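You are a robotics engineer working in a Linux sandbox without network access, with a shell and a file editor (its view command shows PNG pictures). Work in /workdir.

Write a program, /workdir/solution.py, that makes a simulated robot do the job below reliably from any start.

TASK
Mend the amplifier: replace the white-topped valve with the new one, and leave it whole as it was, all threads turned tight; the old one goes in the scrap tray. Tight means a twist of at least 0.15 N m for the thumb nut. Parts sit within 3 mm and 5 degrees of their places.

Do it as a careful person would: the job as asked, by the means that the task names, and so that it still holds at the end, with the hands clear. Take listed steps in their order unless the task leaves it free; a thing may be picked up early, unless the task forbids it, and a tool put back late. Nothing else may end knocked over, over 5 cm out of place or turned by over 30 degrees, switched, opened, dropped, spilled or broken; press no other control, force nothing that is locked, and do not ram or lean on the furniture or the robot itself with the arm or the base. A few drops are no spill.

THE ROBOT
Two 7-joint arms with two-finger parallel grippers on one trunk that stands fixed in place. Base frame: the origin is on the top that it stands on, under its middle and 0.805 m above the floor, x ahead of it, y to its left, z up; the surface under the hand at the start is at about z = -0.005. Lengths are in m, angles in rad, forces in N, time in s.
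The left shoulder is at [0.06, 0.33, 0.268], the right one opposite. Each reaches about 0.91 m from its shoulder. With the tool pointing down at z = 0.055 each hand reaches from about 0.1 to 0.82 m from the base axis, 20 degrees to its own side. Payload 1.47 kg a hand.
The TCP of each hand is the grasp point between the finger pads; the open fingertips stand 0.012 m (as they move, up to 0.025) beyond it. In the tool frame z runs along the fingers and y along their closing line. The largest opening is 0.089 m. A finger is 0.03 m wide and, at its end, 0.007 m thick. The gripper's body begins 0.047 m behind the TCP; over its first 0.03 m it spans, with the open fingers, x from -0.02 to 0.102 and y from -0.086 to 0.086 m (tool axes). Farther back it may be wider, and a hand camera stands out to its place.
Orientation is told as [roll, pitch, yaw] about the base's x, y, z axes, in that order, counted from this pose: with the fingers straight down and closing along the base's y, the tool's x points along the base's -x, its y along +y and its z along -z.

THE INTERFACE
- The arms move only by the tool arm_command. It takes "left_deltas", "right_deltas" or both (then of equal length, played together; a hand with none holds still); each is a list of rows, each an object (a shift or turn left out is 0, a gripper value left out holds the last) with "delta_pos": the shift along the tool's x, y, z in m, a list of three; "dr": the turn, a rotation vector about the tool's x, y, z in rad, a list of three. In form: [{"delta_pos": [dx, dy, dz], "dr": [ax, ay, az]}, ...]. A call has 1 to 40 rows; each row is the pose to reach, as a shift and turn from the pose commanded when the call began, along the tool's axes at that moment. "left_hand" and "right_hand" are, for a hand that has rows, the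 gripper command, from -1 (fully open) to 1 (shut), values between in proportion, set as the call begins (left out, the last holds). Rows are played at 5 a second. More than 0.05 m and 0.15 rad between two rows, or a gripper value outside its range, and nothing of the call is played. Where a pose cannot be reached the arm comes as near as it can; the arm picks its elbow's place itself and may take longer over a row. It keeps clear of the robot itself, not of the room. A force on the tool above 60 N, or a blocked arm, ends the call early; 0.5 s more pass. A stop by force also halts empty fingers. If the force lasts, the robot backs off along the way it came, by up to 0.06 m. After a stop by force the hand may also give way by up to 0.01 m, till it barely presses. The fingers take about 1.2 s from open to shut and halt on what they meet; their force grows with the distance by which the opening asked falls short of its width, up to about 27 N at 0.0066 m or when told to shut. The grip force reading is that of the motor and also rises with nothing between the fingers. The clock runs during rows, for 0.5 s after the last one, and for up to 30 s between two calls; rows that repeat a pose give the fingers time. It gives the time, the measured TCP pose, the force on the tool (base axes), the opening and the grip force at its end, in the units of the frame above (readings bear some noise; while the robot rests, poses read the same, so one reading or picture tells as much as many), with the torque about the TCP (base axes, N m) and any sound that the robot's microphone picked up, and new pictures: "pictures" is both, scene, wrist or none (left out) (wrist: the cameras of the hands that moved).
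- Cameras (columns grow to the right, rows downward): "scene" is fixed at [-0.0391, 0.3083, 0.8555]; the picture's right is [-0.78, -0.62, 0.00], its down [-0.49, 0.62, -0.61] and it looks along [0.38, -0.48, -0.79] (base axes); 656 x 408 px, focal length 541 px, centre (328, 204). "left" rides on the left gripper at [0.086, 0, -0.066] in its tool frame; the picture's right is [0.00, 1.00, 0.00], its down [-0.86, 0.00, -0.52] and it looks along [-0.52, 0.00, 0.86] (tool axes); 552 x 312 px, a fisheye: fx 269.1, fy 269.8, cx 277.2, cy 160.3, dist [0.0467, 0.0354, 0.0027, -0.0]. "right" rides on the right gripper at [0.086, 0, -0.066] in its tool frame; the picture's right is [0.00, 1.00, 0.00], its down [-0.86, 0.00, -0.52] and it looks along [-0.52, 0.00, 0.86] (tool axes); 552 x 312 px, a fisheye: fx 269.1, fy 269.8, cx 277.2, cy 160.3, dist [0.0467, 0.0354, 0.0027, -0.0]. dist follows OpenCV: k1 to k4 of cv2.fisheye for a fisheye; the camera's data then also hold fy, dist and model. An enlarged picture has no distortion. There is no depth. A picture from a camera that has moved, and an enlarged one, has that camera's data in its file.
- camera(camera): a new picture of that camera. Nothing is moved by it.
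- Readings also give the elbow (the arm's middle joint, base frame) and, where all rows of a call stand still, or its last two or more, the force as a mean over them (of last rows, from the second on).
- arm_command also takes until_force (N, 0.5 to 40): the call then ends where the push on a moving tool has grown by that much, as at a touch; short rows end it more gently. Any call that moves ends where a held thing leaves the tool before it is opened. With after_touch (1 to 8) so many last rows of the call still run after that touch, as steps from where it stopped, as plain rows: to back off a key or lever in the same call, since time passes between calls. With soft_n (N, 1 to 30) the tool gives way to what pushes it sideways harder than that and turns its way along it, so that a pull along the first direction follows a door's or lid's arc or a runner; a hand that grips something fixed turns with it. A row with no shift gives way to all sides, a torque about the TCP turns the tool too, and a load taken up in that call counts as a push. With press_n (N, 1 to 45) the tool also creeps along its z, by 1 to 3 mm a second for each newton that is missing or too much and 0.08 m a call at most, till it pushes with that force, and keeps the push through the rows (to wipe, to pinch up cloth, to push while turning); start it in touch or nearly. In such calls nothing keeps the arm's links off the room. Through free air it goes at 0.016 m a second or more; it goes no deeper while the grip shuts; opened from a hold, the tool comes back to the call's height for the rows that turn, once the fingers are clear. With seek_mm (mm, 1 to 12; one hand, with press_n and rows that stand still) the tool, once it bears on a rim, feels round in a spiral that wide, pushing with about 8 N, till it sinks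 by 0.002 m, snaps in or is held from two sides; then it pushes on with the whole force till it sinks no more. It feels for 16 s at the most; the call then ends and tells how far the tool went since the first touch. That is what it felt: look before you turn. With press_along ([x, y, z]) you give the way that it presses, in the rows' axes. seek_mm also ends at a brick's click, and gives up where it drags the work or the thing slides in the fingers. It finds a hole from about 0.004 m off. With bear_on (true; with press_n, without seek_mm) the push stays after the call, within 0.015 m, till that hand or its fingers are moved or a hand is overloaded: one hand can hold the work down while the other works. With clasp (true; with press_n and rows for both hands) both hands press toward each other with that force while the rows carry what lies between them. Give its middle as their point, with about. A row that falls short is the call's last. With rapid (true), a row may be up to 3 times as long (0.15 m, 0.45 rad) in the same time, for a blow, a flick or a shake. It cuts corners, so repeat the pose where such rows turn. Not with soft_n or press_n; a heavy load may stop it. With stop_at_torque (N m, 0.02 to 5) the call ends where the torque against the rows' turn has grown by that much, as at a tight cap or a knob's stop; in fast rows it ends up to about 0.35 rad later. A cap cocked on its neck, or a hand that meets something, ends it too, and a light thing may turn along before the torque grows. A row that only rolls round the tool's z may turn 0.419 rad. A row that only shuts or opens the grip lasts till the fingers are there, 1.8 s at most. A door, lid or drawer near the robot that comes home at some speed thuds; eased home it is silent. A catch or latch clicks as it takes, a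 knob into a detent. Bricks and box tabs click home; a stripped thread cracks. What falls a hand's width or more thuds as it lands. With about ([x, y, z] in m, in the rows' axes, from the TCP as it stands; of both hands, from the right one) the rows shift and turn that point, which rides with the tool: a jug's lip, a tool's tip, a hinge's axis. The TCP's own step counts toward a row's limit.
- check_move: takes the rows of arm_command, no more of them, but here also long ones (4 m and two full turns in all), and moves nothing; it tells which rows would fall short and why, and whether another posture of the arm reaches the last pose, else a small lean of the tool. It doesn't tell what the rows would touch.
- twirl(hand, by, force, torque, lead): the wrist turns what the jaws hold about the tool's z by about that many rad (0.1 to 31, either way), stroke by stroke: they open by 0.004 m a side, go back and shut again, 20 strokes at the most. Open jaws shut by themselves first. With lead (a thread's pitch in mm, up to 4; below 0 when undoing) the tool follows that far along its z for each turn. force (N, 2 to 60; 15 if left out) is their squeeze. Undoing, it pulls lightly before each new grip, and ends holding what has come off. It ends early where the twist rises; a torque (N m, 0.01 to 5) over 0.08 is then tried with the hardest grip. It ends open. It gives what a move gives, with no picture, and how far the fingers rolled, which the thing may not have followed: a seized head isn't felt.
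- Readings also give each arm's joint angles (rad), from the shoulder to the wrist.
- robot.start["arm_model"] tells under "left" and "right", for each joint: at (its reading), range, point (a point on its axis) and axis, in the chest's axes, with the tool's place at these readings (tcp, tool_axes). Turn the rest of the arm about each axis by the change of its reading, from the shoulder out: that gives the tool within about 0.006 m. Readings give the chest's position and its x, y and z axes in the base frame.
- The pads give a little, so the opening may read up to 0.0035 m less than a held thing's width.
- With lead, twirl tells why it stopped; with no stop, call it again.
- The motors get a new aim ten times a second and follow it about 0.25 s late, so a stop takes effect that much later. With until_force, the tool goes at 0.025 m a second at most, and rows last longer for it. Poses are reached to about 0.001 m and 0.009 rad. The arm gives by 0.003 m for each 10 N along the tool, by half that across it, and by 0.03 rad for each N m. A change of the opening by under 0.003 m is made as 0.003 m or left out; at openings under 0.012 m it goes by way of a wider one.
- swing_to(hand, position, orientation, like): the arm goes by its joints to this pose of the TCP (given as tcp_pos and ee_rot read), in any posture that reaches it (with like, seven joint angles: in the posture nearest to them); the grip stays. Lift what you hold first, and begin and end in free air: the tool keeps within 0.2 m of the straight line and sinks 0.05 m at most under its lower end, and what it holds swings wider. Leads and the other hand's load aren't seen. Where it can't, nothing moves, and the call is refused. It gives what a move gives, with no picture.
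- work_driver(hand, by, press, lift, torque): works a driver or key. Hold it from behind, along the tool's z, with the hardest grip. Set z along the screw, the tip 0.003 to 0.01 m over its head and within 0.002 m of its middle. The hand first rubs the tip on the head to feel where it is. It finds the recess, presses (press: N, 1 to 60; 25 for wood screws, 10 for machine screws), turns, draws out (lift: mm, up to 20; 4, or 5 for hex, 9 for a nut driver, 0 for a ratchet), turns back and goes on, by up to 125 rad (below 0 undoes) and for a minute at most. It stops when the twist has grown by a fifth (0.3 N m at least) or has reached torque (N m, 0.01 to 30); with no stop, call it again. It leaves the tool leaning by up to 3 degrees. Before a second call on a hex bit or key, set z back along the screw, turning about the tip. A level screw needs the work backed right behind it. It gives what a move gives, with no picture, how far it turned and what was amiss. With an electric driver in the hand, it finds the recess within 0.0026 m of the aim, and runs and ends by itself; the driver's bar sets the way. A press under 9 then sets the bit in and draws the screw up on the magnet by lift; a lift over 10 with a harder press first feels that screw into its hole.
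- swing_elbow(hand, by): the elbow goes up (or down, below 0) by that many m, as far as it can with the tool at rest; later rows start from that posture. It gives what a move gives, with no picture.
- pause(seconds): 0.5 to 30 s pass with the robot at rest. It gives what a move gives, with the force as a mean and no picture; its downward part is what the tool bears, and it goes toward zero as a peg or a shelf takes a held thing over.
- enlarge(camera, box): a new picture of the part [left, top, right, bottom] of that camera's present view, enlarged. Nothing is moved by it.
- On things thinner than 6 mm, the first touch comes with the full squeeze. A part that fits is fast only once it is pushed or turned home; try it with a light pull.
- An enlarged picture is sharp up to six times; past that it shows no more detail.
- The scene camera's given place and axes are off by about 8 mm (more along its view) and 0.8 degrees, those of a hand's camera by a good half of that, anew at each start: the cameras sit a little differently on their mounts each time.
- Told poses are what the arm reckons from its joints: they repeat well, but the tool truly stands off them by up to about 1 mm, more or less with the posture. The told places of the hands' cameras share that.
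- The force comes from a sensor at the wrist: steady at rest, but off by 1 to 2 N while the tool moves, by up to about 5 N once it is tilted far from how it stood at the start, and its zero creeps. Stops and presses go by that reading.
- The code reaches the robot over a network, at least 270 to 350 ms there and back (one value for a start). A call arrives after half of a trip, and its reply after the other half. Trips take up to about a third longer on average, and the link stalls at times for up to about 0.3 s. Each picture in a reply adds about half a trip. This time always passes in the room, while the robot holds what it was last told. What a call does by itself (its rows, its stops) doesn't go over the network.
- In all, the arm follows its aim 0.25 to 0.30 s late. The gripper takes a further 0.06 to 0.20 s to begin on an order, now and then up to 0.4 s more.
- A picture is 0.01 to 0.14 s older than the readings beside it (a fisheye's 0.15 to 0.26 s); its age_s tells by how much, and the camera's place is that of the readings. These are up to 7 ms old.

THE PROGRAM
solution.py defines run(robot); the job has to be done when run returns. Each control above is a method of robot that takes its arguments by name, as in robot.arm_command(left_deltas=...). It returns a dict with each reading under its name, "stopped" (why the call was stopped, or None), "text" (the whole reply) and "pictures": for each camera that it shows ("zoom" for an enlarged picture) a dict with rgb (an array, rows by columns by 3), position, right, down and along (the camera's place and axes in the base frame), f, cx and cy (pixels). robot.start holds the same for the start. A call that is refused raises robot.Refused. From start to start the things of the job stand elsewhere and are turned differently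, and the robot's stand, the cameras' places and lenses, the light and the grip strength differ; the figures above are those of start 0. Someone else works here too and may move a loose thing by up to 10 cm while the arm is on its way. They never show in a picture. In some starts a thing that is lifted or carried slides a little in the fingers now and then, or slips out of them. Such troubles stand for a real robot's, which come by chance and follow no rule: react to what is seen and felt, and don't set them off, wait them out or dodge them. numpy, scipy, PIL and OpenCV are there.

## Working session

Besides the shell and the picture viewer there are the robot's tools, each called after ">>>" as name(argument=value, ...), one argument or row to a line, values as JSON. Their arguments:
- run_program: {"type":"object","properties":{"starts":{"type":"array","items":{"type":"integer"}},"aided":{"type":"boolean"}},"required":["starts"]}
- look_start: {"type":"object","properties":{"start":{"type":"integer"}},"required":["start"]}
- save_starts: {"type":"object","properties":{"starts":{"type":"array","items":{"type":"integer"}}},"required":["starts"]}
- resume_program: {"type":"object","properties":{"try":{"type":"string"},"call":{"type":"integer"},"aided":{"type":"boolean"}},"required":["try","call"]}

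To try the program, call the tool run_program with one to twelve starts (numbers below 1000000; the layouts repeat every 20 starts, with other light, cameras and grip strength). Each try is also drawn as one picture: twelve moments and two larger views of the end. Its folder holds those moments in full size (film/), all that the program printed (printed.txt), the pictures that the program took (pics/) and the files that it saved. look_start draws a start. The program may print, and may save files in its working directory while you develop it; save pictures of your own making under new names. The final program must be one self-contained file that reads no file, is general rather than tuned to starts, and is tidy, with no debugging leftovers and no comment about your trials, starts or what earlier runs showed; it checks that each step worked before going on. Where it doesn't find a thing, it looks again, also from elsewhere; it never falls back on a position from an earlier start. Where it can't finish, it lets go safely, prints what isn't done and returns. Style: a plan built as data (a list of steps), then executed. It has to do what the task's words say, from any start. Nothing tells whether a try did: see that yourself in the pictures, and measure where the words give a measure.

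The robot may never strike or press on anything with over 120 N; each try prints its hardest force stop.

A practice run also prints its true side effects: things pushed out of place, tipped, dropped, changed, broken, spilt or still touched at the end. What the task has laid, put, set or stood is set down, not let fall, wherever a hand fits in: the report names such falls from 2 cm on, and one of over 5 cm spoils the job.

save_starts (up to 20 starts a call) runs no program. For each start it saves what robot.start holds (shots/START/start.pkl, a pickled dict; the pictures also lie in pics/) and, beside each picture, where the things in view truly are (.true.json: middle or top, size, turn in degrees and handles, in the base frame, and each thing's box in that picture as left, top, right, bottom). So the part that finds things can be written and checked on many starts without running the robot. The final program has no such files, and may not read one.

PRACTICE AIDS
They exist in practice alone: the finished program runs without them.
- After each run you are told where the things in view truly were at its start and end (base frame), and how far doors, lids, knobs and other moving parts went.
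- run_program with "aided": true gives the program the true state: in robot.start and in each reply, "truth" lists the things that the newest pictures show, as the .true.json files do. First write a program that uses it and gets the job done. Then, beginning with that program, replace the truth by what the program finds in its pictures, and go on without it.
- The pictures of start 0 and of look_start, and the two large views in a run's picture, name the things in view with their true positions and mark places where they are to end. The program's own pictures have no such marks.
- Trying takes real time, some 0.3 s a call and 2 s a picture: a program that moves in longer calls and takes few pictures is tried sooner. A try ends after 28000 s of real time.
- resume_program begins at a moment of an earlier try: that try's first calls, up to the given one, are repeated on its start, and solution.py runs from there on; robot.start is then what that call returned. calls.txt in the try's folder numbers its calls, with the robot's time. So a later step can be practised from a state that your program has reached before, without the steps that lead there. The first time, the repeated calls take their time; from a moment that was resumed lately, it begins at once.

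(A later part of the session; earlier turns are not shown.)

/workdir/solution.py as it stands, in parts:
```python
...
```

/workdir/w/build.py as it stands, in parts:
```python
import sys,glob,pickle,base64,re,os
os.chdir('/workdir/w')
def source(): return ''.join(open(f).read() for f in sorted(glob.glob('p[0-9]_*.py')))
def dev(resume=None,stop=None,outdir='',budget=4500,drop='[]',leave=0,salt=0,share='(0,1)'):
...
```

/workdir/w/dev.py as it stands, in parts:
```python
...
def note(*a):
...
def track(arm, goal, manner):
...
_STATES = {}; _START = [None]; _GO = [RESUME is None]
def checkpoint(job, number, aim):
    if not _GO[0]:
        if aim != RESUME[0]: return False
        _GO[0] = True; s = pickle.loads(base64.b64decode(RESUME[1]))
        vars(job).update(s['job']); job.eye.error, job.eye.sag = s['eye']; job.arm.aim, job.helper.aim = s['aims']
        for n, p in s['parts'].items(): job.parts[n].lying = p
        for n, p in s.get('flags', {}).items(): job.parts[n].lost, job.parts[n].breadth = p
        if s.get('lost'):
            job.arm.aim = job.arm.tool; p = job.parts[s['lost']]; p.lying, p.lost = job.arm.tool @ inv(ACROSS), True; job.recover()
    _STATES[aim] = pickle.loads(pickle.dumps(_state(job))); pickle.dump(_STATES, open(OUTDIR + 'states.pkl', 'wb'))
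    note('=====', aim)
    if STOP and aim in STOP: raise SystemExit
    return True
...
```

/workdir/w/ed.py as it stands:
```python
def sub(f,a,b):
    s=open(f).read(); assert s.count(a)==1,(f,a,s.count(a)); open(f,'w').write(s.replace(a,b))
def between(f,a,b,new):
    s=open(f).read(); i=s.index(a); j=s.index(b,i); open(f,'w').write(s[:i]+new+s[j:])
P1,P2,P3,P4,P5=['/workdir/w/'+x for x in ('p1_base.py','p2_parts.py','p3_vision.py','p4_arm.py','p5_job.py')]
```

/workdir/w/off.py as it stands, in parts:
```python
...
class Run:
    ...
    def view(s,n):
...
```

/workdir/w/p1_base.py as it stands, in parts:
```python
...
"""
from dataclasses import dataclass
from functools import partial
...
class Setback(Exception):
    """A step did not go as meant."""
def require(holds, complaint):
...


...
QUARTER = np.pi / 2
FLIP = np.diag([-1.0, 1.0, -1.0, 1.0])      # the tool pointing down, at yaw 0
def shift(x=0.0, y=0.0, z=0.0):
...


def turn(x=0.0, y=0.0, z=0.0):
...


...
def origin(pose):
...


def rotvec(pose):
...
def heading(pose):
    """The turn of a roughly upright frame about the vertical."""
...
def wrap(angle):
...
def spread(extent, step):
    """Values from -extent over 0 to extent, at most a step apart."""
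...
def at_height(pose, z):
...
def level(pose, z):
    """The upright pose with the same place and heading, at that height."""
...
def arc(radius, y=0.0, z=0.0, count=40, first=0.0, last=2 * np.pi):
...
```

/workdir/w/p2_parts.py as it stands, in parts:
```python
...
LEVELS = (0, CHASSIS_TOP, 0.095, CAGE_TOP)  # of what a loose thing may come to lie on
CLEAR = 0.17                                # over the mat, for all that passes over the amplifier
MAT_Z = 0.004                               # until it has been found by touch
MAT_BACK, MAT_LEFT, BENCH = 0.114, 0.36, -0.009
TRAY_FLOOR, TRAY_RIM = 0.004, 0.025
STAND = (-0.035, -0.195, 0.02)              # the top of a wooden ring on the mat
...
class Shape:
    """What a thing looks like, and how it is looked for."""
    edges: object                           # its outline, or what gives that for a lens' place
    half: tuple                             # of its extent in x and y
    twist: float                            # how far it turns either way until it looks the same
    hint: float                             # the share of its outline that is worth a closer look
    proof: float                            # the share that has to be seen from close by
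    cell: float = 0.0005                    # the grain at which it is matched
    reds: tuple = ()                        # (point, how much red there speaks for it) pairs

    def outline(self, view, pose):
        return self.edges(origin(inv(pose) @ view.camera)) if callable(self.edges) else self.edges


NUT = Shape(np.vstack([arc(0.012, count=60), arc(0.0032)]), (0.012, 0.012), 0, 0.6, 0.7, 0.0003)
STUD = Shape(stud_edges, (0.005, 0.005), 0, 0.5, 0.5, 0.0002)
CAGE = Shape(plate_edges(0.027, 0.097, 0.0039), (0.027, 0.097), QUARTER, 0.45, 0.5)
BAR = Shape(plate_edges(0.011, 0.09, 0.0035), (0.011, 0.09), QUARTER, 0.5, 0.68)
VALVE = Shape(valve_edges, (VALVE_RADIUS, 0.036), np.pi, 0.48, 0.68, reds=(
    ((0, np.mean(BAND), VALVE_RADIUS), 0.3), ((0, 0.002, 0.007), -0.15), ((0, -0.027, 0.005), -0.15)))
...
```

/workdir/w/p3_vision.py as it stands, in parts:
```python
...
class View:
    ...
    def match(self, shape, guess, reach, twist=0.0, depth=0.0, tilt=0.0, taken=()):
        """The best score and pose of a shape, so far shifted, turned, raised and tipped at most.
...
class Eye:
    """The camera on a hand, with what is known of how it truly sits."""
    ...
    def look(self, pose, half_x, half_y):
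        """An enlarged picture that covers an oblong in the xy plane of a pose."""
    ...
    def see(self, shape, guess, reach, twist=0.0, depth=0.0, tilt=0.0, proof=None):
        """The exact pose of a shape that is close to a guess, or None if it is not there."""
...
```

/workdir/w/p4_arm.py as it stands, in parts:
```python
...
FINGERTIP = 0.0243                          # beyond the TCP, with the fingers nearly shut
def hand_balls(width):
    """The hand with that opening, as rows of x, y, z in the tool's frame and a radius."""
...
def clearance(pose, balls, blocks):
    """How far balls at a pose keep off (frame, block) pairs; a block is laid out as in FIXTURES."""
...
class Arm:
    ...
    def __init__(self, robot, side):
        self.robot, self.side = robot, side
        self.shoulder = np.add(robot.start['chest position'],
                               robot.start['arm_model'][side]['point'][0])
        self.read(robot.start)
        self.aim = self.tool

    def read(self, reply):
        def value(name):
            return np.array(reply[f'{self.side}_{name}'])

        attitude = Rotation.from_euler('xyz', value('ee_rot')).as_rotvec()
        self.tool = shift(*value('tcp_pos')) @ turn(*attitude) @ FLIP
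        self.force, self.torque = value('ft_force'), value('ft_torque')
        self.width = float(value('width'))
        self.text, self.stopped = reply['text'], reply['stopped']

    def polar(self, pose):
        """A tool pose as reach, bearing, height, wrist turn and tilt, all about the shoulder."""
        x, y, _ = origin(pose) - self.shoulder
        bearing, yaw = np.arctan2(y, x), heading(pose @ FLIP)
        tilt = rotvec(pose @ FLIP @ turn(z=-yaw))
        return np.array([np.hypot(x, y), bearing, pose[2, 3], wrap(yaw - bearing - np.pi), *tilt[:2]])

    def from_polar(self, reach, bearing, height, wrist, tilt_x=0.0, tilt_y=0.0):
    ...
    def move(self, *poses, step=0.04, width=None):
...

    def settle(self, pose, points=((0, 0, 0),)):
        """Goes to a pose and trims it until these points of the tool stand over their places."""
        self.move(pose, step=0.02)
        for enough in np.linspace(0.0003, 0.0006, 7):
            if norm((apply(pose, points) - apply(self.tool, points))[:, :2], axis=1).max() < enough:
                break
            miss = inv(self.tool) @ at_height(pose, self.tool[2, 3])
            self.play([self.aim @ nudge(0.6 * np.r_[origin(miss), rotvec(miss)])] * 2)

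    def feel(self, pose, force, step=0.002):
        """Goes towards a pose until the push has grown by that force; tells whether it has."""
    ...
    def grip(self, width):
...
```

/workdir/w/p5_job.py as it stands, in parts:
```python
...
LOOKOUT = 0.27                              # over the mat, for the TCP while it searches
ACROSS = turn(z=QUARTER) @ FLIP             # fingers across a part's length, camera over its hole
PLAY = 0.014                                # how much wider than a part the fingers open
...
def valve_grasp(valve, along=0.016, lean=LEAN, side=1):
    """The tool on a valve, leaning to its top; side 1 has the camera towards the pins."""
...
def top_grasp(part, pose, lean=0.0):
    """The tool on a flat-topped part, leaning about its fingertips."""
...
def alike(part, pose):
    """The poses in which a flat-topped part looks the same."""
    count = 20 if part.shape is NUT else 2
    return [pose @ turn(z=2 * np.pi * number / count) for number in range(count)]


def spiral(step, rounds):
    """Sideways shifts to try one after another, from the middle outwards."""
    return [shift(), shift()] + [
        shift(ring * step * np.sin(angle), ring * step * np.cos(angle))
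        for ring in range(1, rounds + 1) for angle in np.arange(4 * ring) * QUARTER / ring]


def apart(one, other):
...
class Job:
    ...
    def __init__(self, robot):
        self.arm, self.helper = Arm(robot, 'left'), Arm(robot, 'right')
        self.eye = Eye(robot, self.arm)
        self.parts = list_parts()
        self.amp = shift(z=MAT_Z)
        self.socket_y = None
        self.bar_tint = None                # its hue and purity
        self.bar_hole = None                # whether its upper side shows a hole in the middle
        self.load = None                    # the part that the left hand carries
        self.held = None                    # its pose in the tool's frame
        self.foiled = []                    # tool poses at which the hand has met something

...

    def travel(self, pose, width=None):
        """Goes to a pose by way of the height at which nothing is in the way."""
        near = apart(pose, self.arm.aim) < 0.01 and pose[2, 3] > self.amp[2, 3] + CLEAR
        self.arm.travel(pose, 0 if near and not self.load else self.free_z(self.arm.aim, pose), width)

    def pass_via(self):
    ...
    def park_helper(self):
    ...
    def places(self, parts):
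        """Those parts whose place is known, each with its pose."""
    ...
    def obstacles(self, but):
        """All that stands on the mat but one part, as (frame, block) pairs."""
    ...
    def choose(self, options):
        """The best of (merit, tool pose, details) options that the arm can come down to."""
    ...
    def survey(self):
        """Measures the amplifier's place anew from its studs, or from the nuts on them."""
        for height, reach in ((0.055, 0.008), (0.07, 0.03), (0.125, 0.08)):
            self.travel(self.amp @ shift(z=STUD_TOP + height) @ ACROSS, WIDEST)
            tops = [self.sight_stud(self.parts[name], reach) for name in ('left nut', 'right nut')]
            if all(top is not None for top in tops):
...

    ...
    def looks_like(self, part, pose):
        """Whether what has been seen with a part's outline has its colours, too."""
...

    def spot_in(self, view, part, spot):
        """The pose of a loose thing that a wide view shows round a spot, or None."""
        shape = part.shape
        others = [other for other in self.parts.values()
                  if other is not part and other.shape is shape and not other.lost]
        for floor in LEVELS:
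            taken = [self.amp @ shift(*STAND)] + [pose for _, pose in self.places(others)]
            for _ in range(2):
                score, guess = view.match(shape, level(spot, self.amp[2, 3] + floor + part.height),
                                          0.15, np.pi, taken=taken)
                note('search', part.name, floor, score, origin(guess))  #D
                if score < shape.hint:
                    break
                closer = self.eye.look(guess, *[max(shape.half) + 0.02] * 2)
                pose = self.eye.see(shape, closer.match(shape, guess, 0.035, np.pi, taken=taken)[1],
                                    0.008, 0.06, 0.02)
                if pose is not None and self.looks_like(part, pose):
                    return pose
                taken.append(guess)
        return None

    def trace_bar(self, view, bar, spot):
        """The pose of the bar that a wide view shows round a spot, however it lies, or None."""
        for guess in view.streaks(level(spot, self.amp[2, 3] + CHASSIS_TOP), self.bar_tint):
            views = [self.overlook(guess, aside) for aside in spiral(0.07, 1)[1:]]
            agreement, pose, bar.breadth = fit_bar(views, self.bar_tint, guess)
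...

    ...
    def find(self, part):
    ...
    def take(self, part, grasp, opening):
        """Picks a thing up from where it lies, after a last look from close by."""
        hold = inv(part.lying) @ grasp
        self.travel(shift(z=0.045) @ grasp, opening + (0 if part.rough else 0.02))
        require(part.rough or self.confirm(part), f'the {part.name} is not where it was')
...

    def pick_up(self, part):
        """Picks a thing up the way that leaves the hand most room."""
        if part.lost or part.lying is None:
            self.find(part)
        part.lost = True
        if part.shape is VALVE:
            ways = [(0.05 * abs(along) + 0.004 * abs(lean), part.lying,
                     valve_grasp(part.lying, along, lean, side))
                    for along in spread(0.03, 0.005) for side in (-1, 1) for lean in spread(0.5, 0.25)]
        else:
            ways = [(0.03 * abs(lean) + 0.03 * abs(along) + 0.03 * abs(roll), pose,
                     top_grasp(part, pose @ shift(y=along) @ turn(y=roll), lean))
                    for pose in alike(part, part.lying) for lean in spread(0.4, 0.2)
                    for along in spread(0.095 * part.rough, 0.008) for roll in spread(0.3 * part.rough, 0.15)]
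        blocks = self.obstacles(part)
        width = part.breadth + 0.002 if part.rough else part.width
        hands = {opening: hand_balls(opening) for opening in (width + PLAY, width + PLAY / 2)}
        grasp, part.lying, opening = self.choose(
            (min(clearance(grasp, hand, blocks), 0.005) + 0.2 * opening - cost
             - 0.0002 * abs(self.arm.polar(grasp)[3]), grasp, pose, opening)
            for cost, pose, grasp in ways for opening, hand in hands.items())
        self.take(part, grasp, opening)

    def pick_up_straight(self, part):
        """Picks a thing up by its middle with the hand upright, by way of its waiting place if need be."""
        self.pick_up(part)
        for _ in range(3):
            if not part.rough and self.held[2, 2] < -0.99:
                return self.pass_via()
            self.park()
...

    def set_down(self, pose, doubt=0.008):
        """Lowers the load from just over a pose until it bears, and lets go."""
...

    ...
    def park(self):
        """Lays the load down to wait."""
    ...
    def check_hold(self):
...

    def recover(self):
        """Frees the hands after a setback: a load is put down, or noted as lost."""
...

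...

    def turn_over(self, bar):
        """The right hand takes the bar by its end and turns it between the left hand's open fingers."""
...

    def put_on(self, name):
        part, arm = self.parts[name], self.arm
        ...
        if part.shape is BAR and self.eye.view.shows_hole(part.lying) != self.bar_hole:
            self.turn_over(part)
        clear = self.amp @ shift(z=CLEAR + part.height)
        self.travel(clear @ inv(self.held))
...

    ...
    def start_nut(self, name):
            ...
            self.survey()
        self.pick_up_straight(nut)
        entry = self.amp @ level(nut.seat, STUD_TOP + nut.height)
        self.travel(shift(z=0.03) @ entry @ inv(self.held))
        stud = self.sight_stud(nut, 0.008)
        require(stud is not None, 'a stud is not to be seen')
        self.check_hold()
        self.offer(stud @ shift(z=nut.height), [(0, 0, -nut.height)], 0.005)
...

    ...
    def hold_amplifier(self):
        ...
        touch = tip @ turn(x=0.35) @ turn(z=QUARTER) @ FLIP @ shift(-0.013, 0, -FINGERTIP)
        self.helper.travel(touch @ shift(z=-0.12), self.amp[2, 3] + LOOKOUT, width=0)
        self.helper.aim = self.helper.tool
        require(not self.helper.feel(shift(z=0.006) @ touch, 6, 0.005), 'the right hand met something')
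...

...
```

View /tmp/a.png

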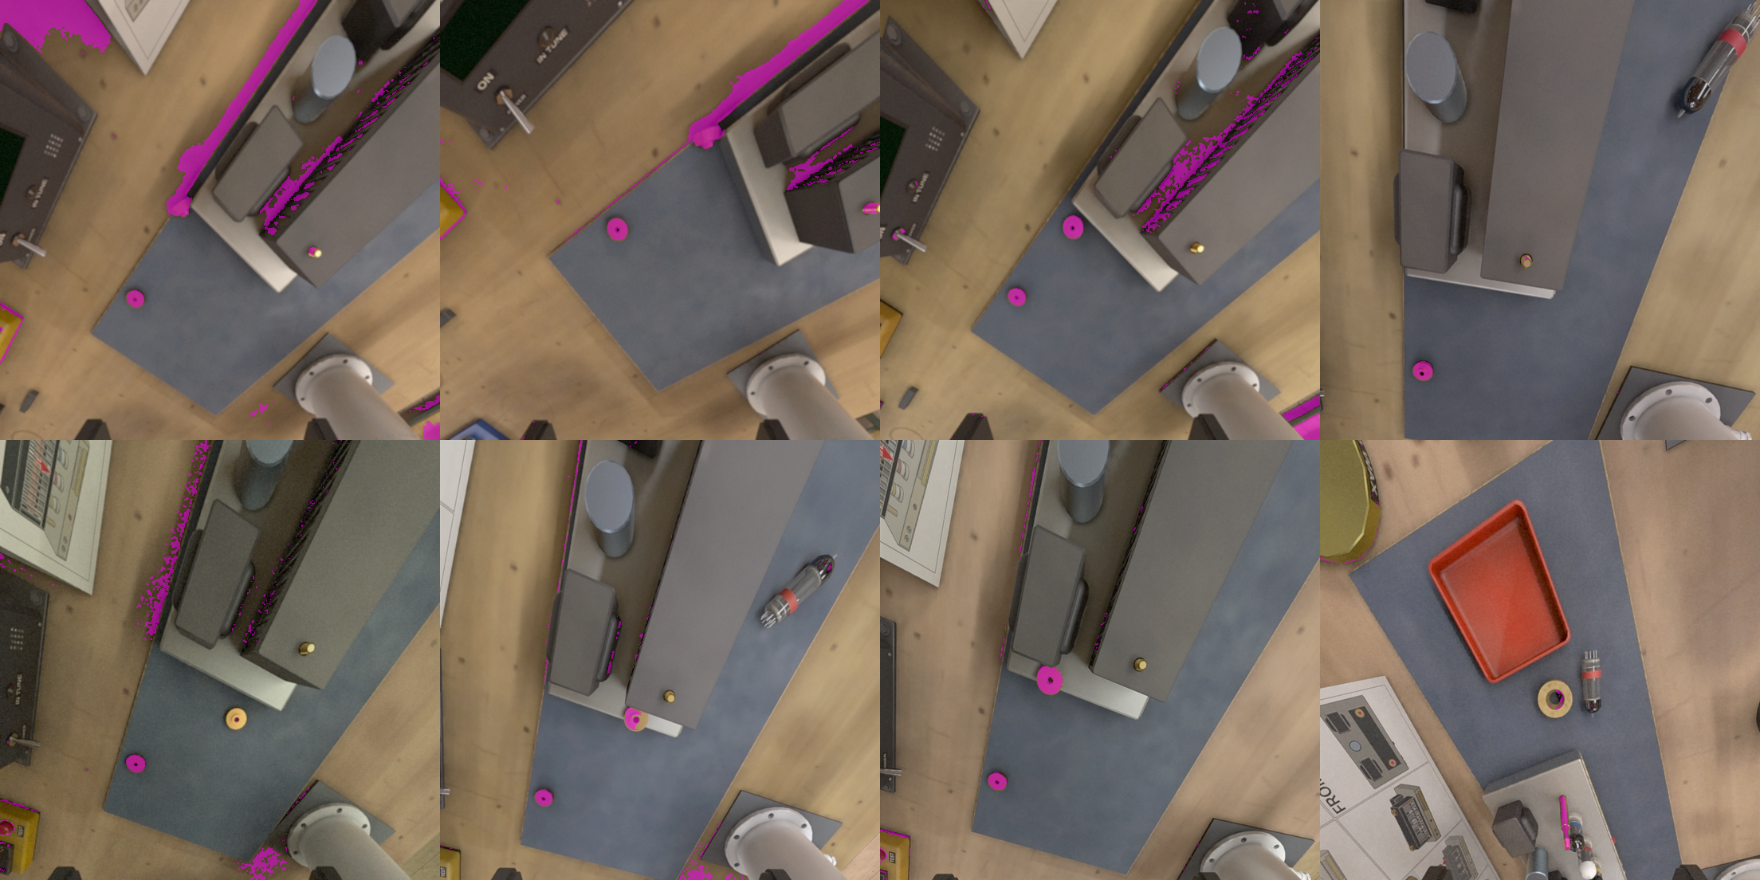

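```bash
cd /workdir; mkdir -p w/bak2; cp w/p*.py w/dev.py w/bak2/; cat > /tmp/e.py <<'E'
import sys; sys.path.insert(0,'/workdir/w')
from ed import *
sub(P1,"from dataclasses import dataclass","from contextlib import suppress\nfrom dataclasses import dataclass")
# ---- arm
sub(P4,"""        self.robot, self.side = robot, side
""","""        self.robot, self.side = robot, side
        self.sense = 1 if side == 'left' else -1        # the arms are mirror images
""")
sub(P4,"""        self.force, self.torque = value('ft_force'), value('ft_torque')
""","""        self.force, self.torque, self.joints = value('ft_force'), value('ft_torque'), value('joint angles')
""")
sub(P4,"""        return np.array([np.hypot(x, y), bearing, pose[2, 3], wrap(yaw - bearing - np.pi), *tilt[:2]])
""","""        wound = 0.2 * self.sense * self.joints[6]       # a half turn counts to the wrist's present side
        wrist = wound + wrap(yaw - bearing - np.pi - wound)
        return np.array([np.hypot(x, y), bearing, pose[2, 3], wrist, *tilt[:2]])
""")
sub(P4,"""    def settle(self""","""    def swing(self, pose, flare=0.0):
        \"\"\"Goes to a pose by the joints, if there is a way; the elbow ends up, or that far outwards.\"\"\"
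        bearing, wrist = self.sense * self.polar(pose)[[1, 3]]
        like = np.array([-bearing, -0.5, 0, 2.4, 0, 1.2, wrist]) + flare * np.array([0, -0.3, 1, 0, 1, 0, 0])
        attitude = Rotation.from_rotvec(rotvec(pose @ FLIP)).as_euler('xyz')
        note('swing from', self.joints)  #D
        with suppress(self.robot.Refused):
            self.read(self.robot.swing_to(hand=self.side, position=origin(pose).tolist(),
                                          orientation=attitude.tolist(), like=like.tolist()))
            track(self, pose, {'swing': flare})  #D
            self.aim = self.tool if self.stopped else pose
            require(not self.stopped, f'the arm was stopped: {self.stopped}')

    def settle(self""")
# ---- parts
sub(P2,"""    reds: tuple = ()                        # (point, how much red there speaks for it) pairs
""","""    reds: tuple = ()                        # (point, how much red there speaks for it) pairs
    hold: float = 0.0                       # the y at which it is best held
""")
sub(P2,"""STUD = Shape(""","""UPTURNED_NUT = Shape(np.vstack([arc(0.012, z=-0.004), arc(0.006, count=60), arc(0.0032, count=20)]),
                     NUT.half, 0, 0.6, 0.6, 0.0003, hold=-0.011)
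NUTS = [UPTURNED_NUT, NUT]
STUD = Shape(""")
# ---- job
sub(P5,"""        near = apart(pose, self.arm.aim) < 0.01""","""        self.unwind(1.5)
        near = apart(pose, self.arm.aim) < 0.01""")
sub(P5,"""    def travel(self, pose, width=None):
""","""    def unwind(self, limit):
        \"\"\"Swings the empty arm back to its plain posture once its links have rolled by that much.\"\"\"
        if not self.load and abs(self.arm.joints[[2, 4]]).max() > limit:
            home = self.amp @ shift(z=LOOKOUT) @ ACROSS
            self.arm.move(at_height(self.arm.aim, home[2, 3]))
            self.arm.swing(home)

    def travel(self, pose, width=None):
""")
sub(P5,"""        for height, reach in ((0.055, 0.008)""","""        self.unwind(0.4)
        for height, reach in ((0.055, 0.008)""")
sub(P5,"count = 20 if part.shape is NUT else 2","count = 20 if part.shape in NUTS else 2")
between(P5,"    def spot_in(","    def trace_bar(",'''    def spot_in(self, view, part, spot):
        """The pose of a loose thing that a wide view shows round a spot, or None."""
        shapes = NUTS if part.shape in NUTS else [part.shape]
        others = [other for other in self.parts.values()
                  if other is not part and other.shape in shapes and not other.lost]
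        usual = shapes[-1]
        for floor in LEVELS:
            taken = [self.amp @ shift(*STAND)] + [pose for _, pose in self.places(others)]
            for _ in range(2):
                score, guess = view.match(usual, level(spot, self.amp[2, 3] + floor + part.height),
                                          0.15, np.pi, taken=taken)
                note('search', part.name, floor, score, origin(guess))  #D
                if score < usual.hint:
                    break
                closer = self.eye.look(guess, *[max(usual.half) + 0.02] * 2)
                nearly = closer.match(usual, guess, 0.035, np.pi, taken=taken)[1]
                for shape in shapes:
                    pose = self.eye.see(shape, nearly, 0.008, 0.06, 0.02)
                    if pose is not None and self.looks_like(part, pose):
                        part.shape = shape
                        return pose
                taken.append(guess)
        return None

''')
between(P5,"    def pick_up(self","    def set_down(",'''    def pick_up(self, part):
        """Picks a thing up the way that leaves the hand most room and the camera a free view."""
        if part.lost or part.lying is None:
            self.find(part)
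        part.lost = True
        options, blocks = [], self.obstacles(part)
        width = part.breadth + 0.002 if part.rough else part.width
        hands = {opening: hand_balls(opening) for opening in (width + PLAY, width + PLAY / 2)}
        for cost, pose, grasp in grasps(part):
            lens = origin(shift(z=PEEK) @ grasp @ Eye.MOUNT)
            sight = np.linspace([*origin(pose), 0.008], [*lens, 0], 12)[1:]
            cost += 0.0002 * abs(self.arm.polar(grasp)[3])
            cost -= 0 if part.rough else 0.3 * min(clearance(shift(), sight, blocks), 0)
            options += [(min(clearance(grasp, hand, blocks), 0.005) + 0.2 * opening - cost, grasp, pose, opening)
                        for opening, hand in hands.items()]
        grasp, part.lying, opening = self.choose(options)
        self.take(part, grasp, opening)

    def pick_up_straight(self, part):
        """Picks a thing up as it is best held, by way of its waiting place if need be."""
        self.pick_up(part)
        for _ in range(3):
            if not part.rough and self.held[2, 2] < -0.99 and abs(self.held[0, 3] - part.shape.hold) < 0.003:
                return
            self.park()
            self.pick_up(part)
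        raise Setback(f'the {part.name} cannot be held straight')

''')
sub(P5,"""def spiral(step""",'''def grasps(part):
    """The ways to take a thing from where it lies, as (drawback, its pose, the tool's pose)."""
    if part.shape is VALVE:
        return [(0.05 * abs(along) + 0.004 * abs(lean), part.lying, valve_grasp(part.lying, along, lean, side))
                for along in spread(0.03, 0.005) for side in (-1, 1) for lean in spread(0.5, 0.25)]
    alongs = spread(0.011, 0.006) if part.shape in NUTS else spread(0.095 * part.rough, 0.008)
    return [(0.03 * (abs(lean) + abs(roll)) + 0.003 * abs(along - part.shape.hold) / part.shape.half[1],
             pose, top_grasp(part, pose @ shift(y=along) @ turn(y=roll), lean))
            for pose in alike(part, part.lying) for along in alongs
            for lean in spread(0.4, 0.2) for roll in spread(0.3 * part.rough, 0.15)]


def spiral(step''')
sub(P5,"self.travel(shift(z=0.045) @ grasp, opening","self.travel(shift(z=PEEK) @ grasp, opening")
sub(P5,"""ACROSS = turn""","""PEEK = 0.045                                # over a grasp, for the last look
ACROSS = turn""")
between(P5,"    def turn_over(","    def put_on(","")
sub(P5,"""    def recover(self):""",'''    def turn_over(self, end, bite):
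        """The right hand takes the load by an end and turns it between the left hand's open fingers.

        The end is a pose in the load's frame, with y pointing inwards.
        """
        part, arm, helper = self.load, self.arm, self.helper
        self.check_hold()
        self.travel(self.amp @ shift(0.03, 0.2, 0.25) @ turn(x=-0.6) @ turn(z=heading(end)) @ inv(self.held))
        grasp = arm.tool @ self.held @ end @ shift(y=bite - FINGERTIP) @ turn(x=QUARTER) @ FLIP
        helper.travel(grasp @ shift(z=-0.05), self.amp[2, 3] + 0.35, part.height + 0.02)
        try:
            require(not helper.feel(grasp, 4, 0.005), 'the right hand met something')
            helper.settle(grasp)
            helper.grip(0)
            self.eye.look(arm.tool @ self.held, 0.03, 0.03)  #D
            require(helper.width > part.height / 2, f'the right hand did not get hold of the {part.name}')
            arm.grip(part.width + 0.02)
            helper.move(grasp @ turn(z=QUARTER), grasp @ turn(z=np.pi))
            self.eye.look(arm.tool @ self.held, 0.03, 0.03)  #D
        finally:
            arm.grip(0)
            helper.grip(part.height + 0.02)
            helper.move(helper.aim @ shift(z=-0.06))
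        self.park_helper()

    def recover(self):''')
sub(P5,"""            self.turn_over(part)
""","""            self.turn_over(shift(0, -BAR.half[1], -0.003), 0.027)
        self.pass_via()
""")
sub(P5,"""        self.pick_up_straight(nut)
""","""        self.pick_up_straight(nut)
        if nut.shape is UPTURNED_NUT:
            self.turn_over(turn(z=np.pi) @ shift(0, -NUT.half[1], -0.0085), 0.0045)
            nut.shape, self.held = NUT, self.held @ shift(z=-0.004)
        self.pass_via()
""")
sub(P5,"""        self.helper.travel(touch @ shift(z=-0.12), self.amp[2, 3] + LOOKOUT, width=0)
""","""        near = touch @ shift(z=-0.12)
        self.helper.travel(shift(z=0.12) @ near, 0, width=0)
        self.helper.swing(self.helper.aim, flare=1.5)
        self.helper.travel(near, self.amp[2, 3] + LOOKOUT)
""")
E
python3 /tmp/e.py; cat w/build.py
```

```text
import sys,glob,pickle,base64,re,os
os.chdir('/workdir/w')
def source(): return ''.join(open(f).read() for f in sorted(glob.glob('p[0-9]_*.py')))
def dev(resume=None,stop=None,outdir='',budget=4500,drop='[]',leave=0,salt=0,share='(0,1)'):
    return source()+f'\nRESUME = {resume!r}\nSTOP = {stop!r}\nOUTDIR = {outdir!r}\nBUDGET = {budget}\nDROP = {drop}\nLEAVE = {leave}\nSALT = {salt}\nSHARE = {share}\n'+open('dev.py').read()
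def state(spec):
    """run:aim-prefix[:call:lost part], comma separated"""
    import t_col; out={}
    for one in spec.split(','):
        run,at,*more=one.split(':'); r=t_col.Run(run); at=[k for k in r.states if k.startswith(at)][0]; s=r.states[at]
        if more: s['call']=int(more[0]); s['lost']=more[1]
        if 'bar_red' in s['job'] or (s['job'].get('bar_tint') is None and s.get('lost')=='bar'):
            s['job'].update(bar_tint=t_col.hue_and_purity(t_col.learned(r)[0]),bar_hole=False)
        clock=float([l.split()[1] for l in open(r.dir+'calls.txt') if l.split()[0]==str(s['call'])][0]); print('resume',run,'call',s['call'],clock)
        out[clock]=(at,base64.b64encode(pickle.dumps(s)).decode())
    return out
if __name__=='__main__':
    a=dict(x.split('=',1) for x in sys.argv[1:])
    if 'final' in a: src=''.join(l for l in source().splitlines(True) if not l.rstrip().endswith('#D'))
    else: src=dev(state(a['run']) if 'run' in a else None,a.get('stop'),**{k:a[k] for k in ('drop','leave','salt','share') if k in a})
    if 'final' in a: src=re.sub(r'\n{3,}(?=    )','\n\n',src); src=re.sub(r'\n{4,}','\n\n\n',src)
    compile(src,'solution.py','exec'); open('../solution.py','w').write(src); print(len(src.splitlines()),'lines')
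```

```bash
cd /workdir; cat > /tmp/e.py <<'E'
import sys; sys.path.insert(0,'/workdir/w')
from ed import *
sub(P5,"self.amp = shift(z=MAT_Z)","self.amp = shift(0.3, 0, MAT_Z)     # until it has been found")
sub(P2,"MAT_Z = 0.004                               # until it has been found by touch\nMAT_BACK, MAT_LEFT, BENCH = 0.114","MAT_Z, MAT_BACK, MAT_LEFT, BENCH = 0.004, 0.114")
sub('/workdir/w/build.py',"share='(0,1)'):","share='(0,1)',skip='()'):")
sub('/workdir/w/build.py',"SHARE = {share}\\n","SHARE = {share}\\nSKIP = {skip}\\n")
sub('/workdir/w/build.py',"'salt','share')","'salt','share','skip')")
sub('/workdir/w/dev.py',"    _STATES[aim] = pickle","    if number in SKIP: return False\n    _STATES[aim] = pickle")
E
python3 /tmp/e.py; python3 w/build.py run="025_start165:undo the right:144:right nut,025_start178:undo the right:138:right nut,025_start181:undo the right:146:right nut" skip="range(4,12)" stop="tighten the right nut"
```

```text
resume 025_start165 call 144 343.8
resume 025_start178 call 138 330.9
resume 025_start181 call 146 346.5
1598 lines
```

>>> resume_program(
  try="025_start165",
  call=144,
  aided=true,
)

```text
start 165: the program ran to its end; ended at 517 s after 87 calls; force stops 0; side effects: none; picture: runs/029_start165/film.png
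truly, at the start (base frame, m): valve cage middle [0.307, 0.136, 0.088], turned -96.0 degrees; preamp valve middle [0.312, 0.18, 0.072], turned -96.0 degrees; mains valve middle [0.302, 0.092, 0.076], turned -96.0 degrees; new valve middle [0.213, -0.06, 0.01], turned 27.0 degrees; thumb nut middle [0.316, 0.218, 0.14], turned -96.0 degrees; thumb nut middle [0.298, 0.054, 0.14], turned -96.0 degrees; white-topped valve middle [0.307, 0.136, 0.079], turned -96.0 degrees; scrap tray top [0.226, -0.143, 0.004], turned 169.0 degrees; fret rubber middle [0.513, -0.212, 0.483], turned -115.0 degrees; guitar slide middle [0.584, 0.228, 0.501], turned -97.0 degrees; fret file middle [0.543, 0.026, 0.478], turned -107.0 degrees; punch stand middle [0.597, -0.232, 0.497], turned 94.0 degrees; guitar slide middle [0.59, 0.286, 0.501], turned -94.0 degrees; centre punch middle [0.599, -0.252, 0.544], turned 94.0 degrees; guitar slide middle [0.644, 0.222, 0.501], turned -97.0 degrees; guitar slide middle [0.649, 0.28, 0.501], turned -96.0 degrees
truly, at the end (base frame, m): valve cage middle [0.307, 0.136, 0.088], turned -96.0 degrees; preamp valve middle [0.311, 0.18, 0.072], turned -96.0 degrees; mains valve middle [0.302, 0.092, 0.076], turned -96.0 degrees; new valve middle [0.215, -0.059, 0.01], turned 27.0 degrees; thumb nut middle [0.422, 0.385, 0.006], turned -139.0 degrees; thumb nut middle [0.298, 0.055, 0.146], turned -133.0 degrees; white-topped valve middle [0.307, 0.136, 0.079], turned -96.0 degrees; scrap tray top [0.226, -0.143, 0.004], turned 169.0 degrees; amplifier middle [0.337, 0.133, 0.072], turned -96.0 degrees; amplifier board middle [0.291, 0.128, 0.005], turned -96.0 degrees; scrap tray middle [0.226, -0.143, 0.012], turned 169.0 degrees; amplifier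 leaflet middle [0.56, -0.037, 0.134], turned -100.0 degrees; fret file middle [0.543, 0.026, 0.478], turned -107.0 degrees; felt polishing block middle [0.196, -0.295, 0.009], turned -96.0 degrees; open wax tin middle [0.355, -0.312, 0.001], turned -96.0 degrees; fret rubber middle [0.513, -0.212, 0.483], turned -115.0 degrees
truly, parts that move: bench tuner switch turns from 0 (shut) to 50 (open) degrees: -0 at the start, -0 to -0 on the way, -0 at the end; battery tester test button slides from 0 (shut) to 4 (open) mm: -0 at the start, -0 to -0 on the way, -0 at the end; height gauge switch turns from 0 (shut) to 50 (open) degrees: -0 at the start, -0 to -0 on the way, -0 at the end
calls 231 clock 516.2 wall 161 cpu 3
```

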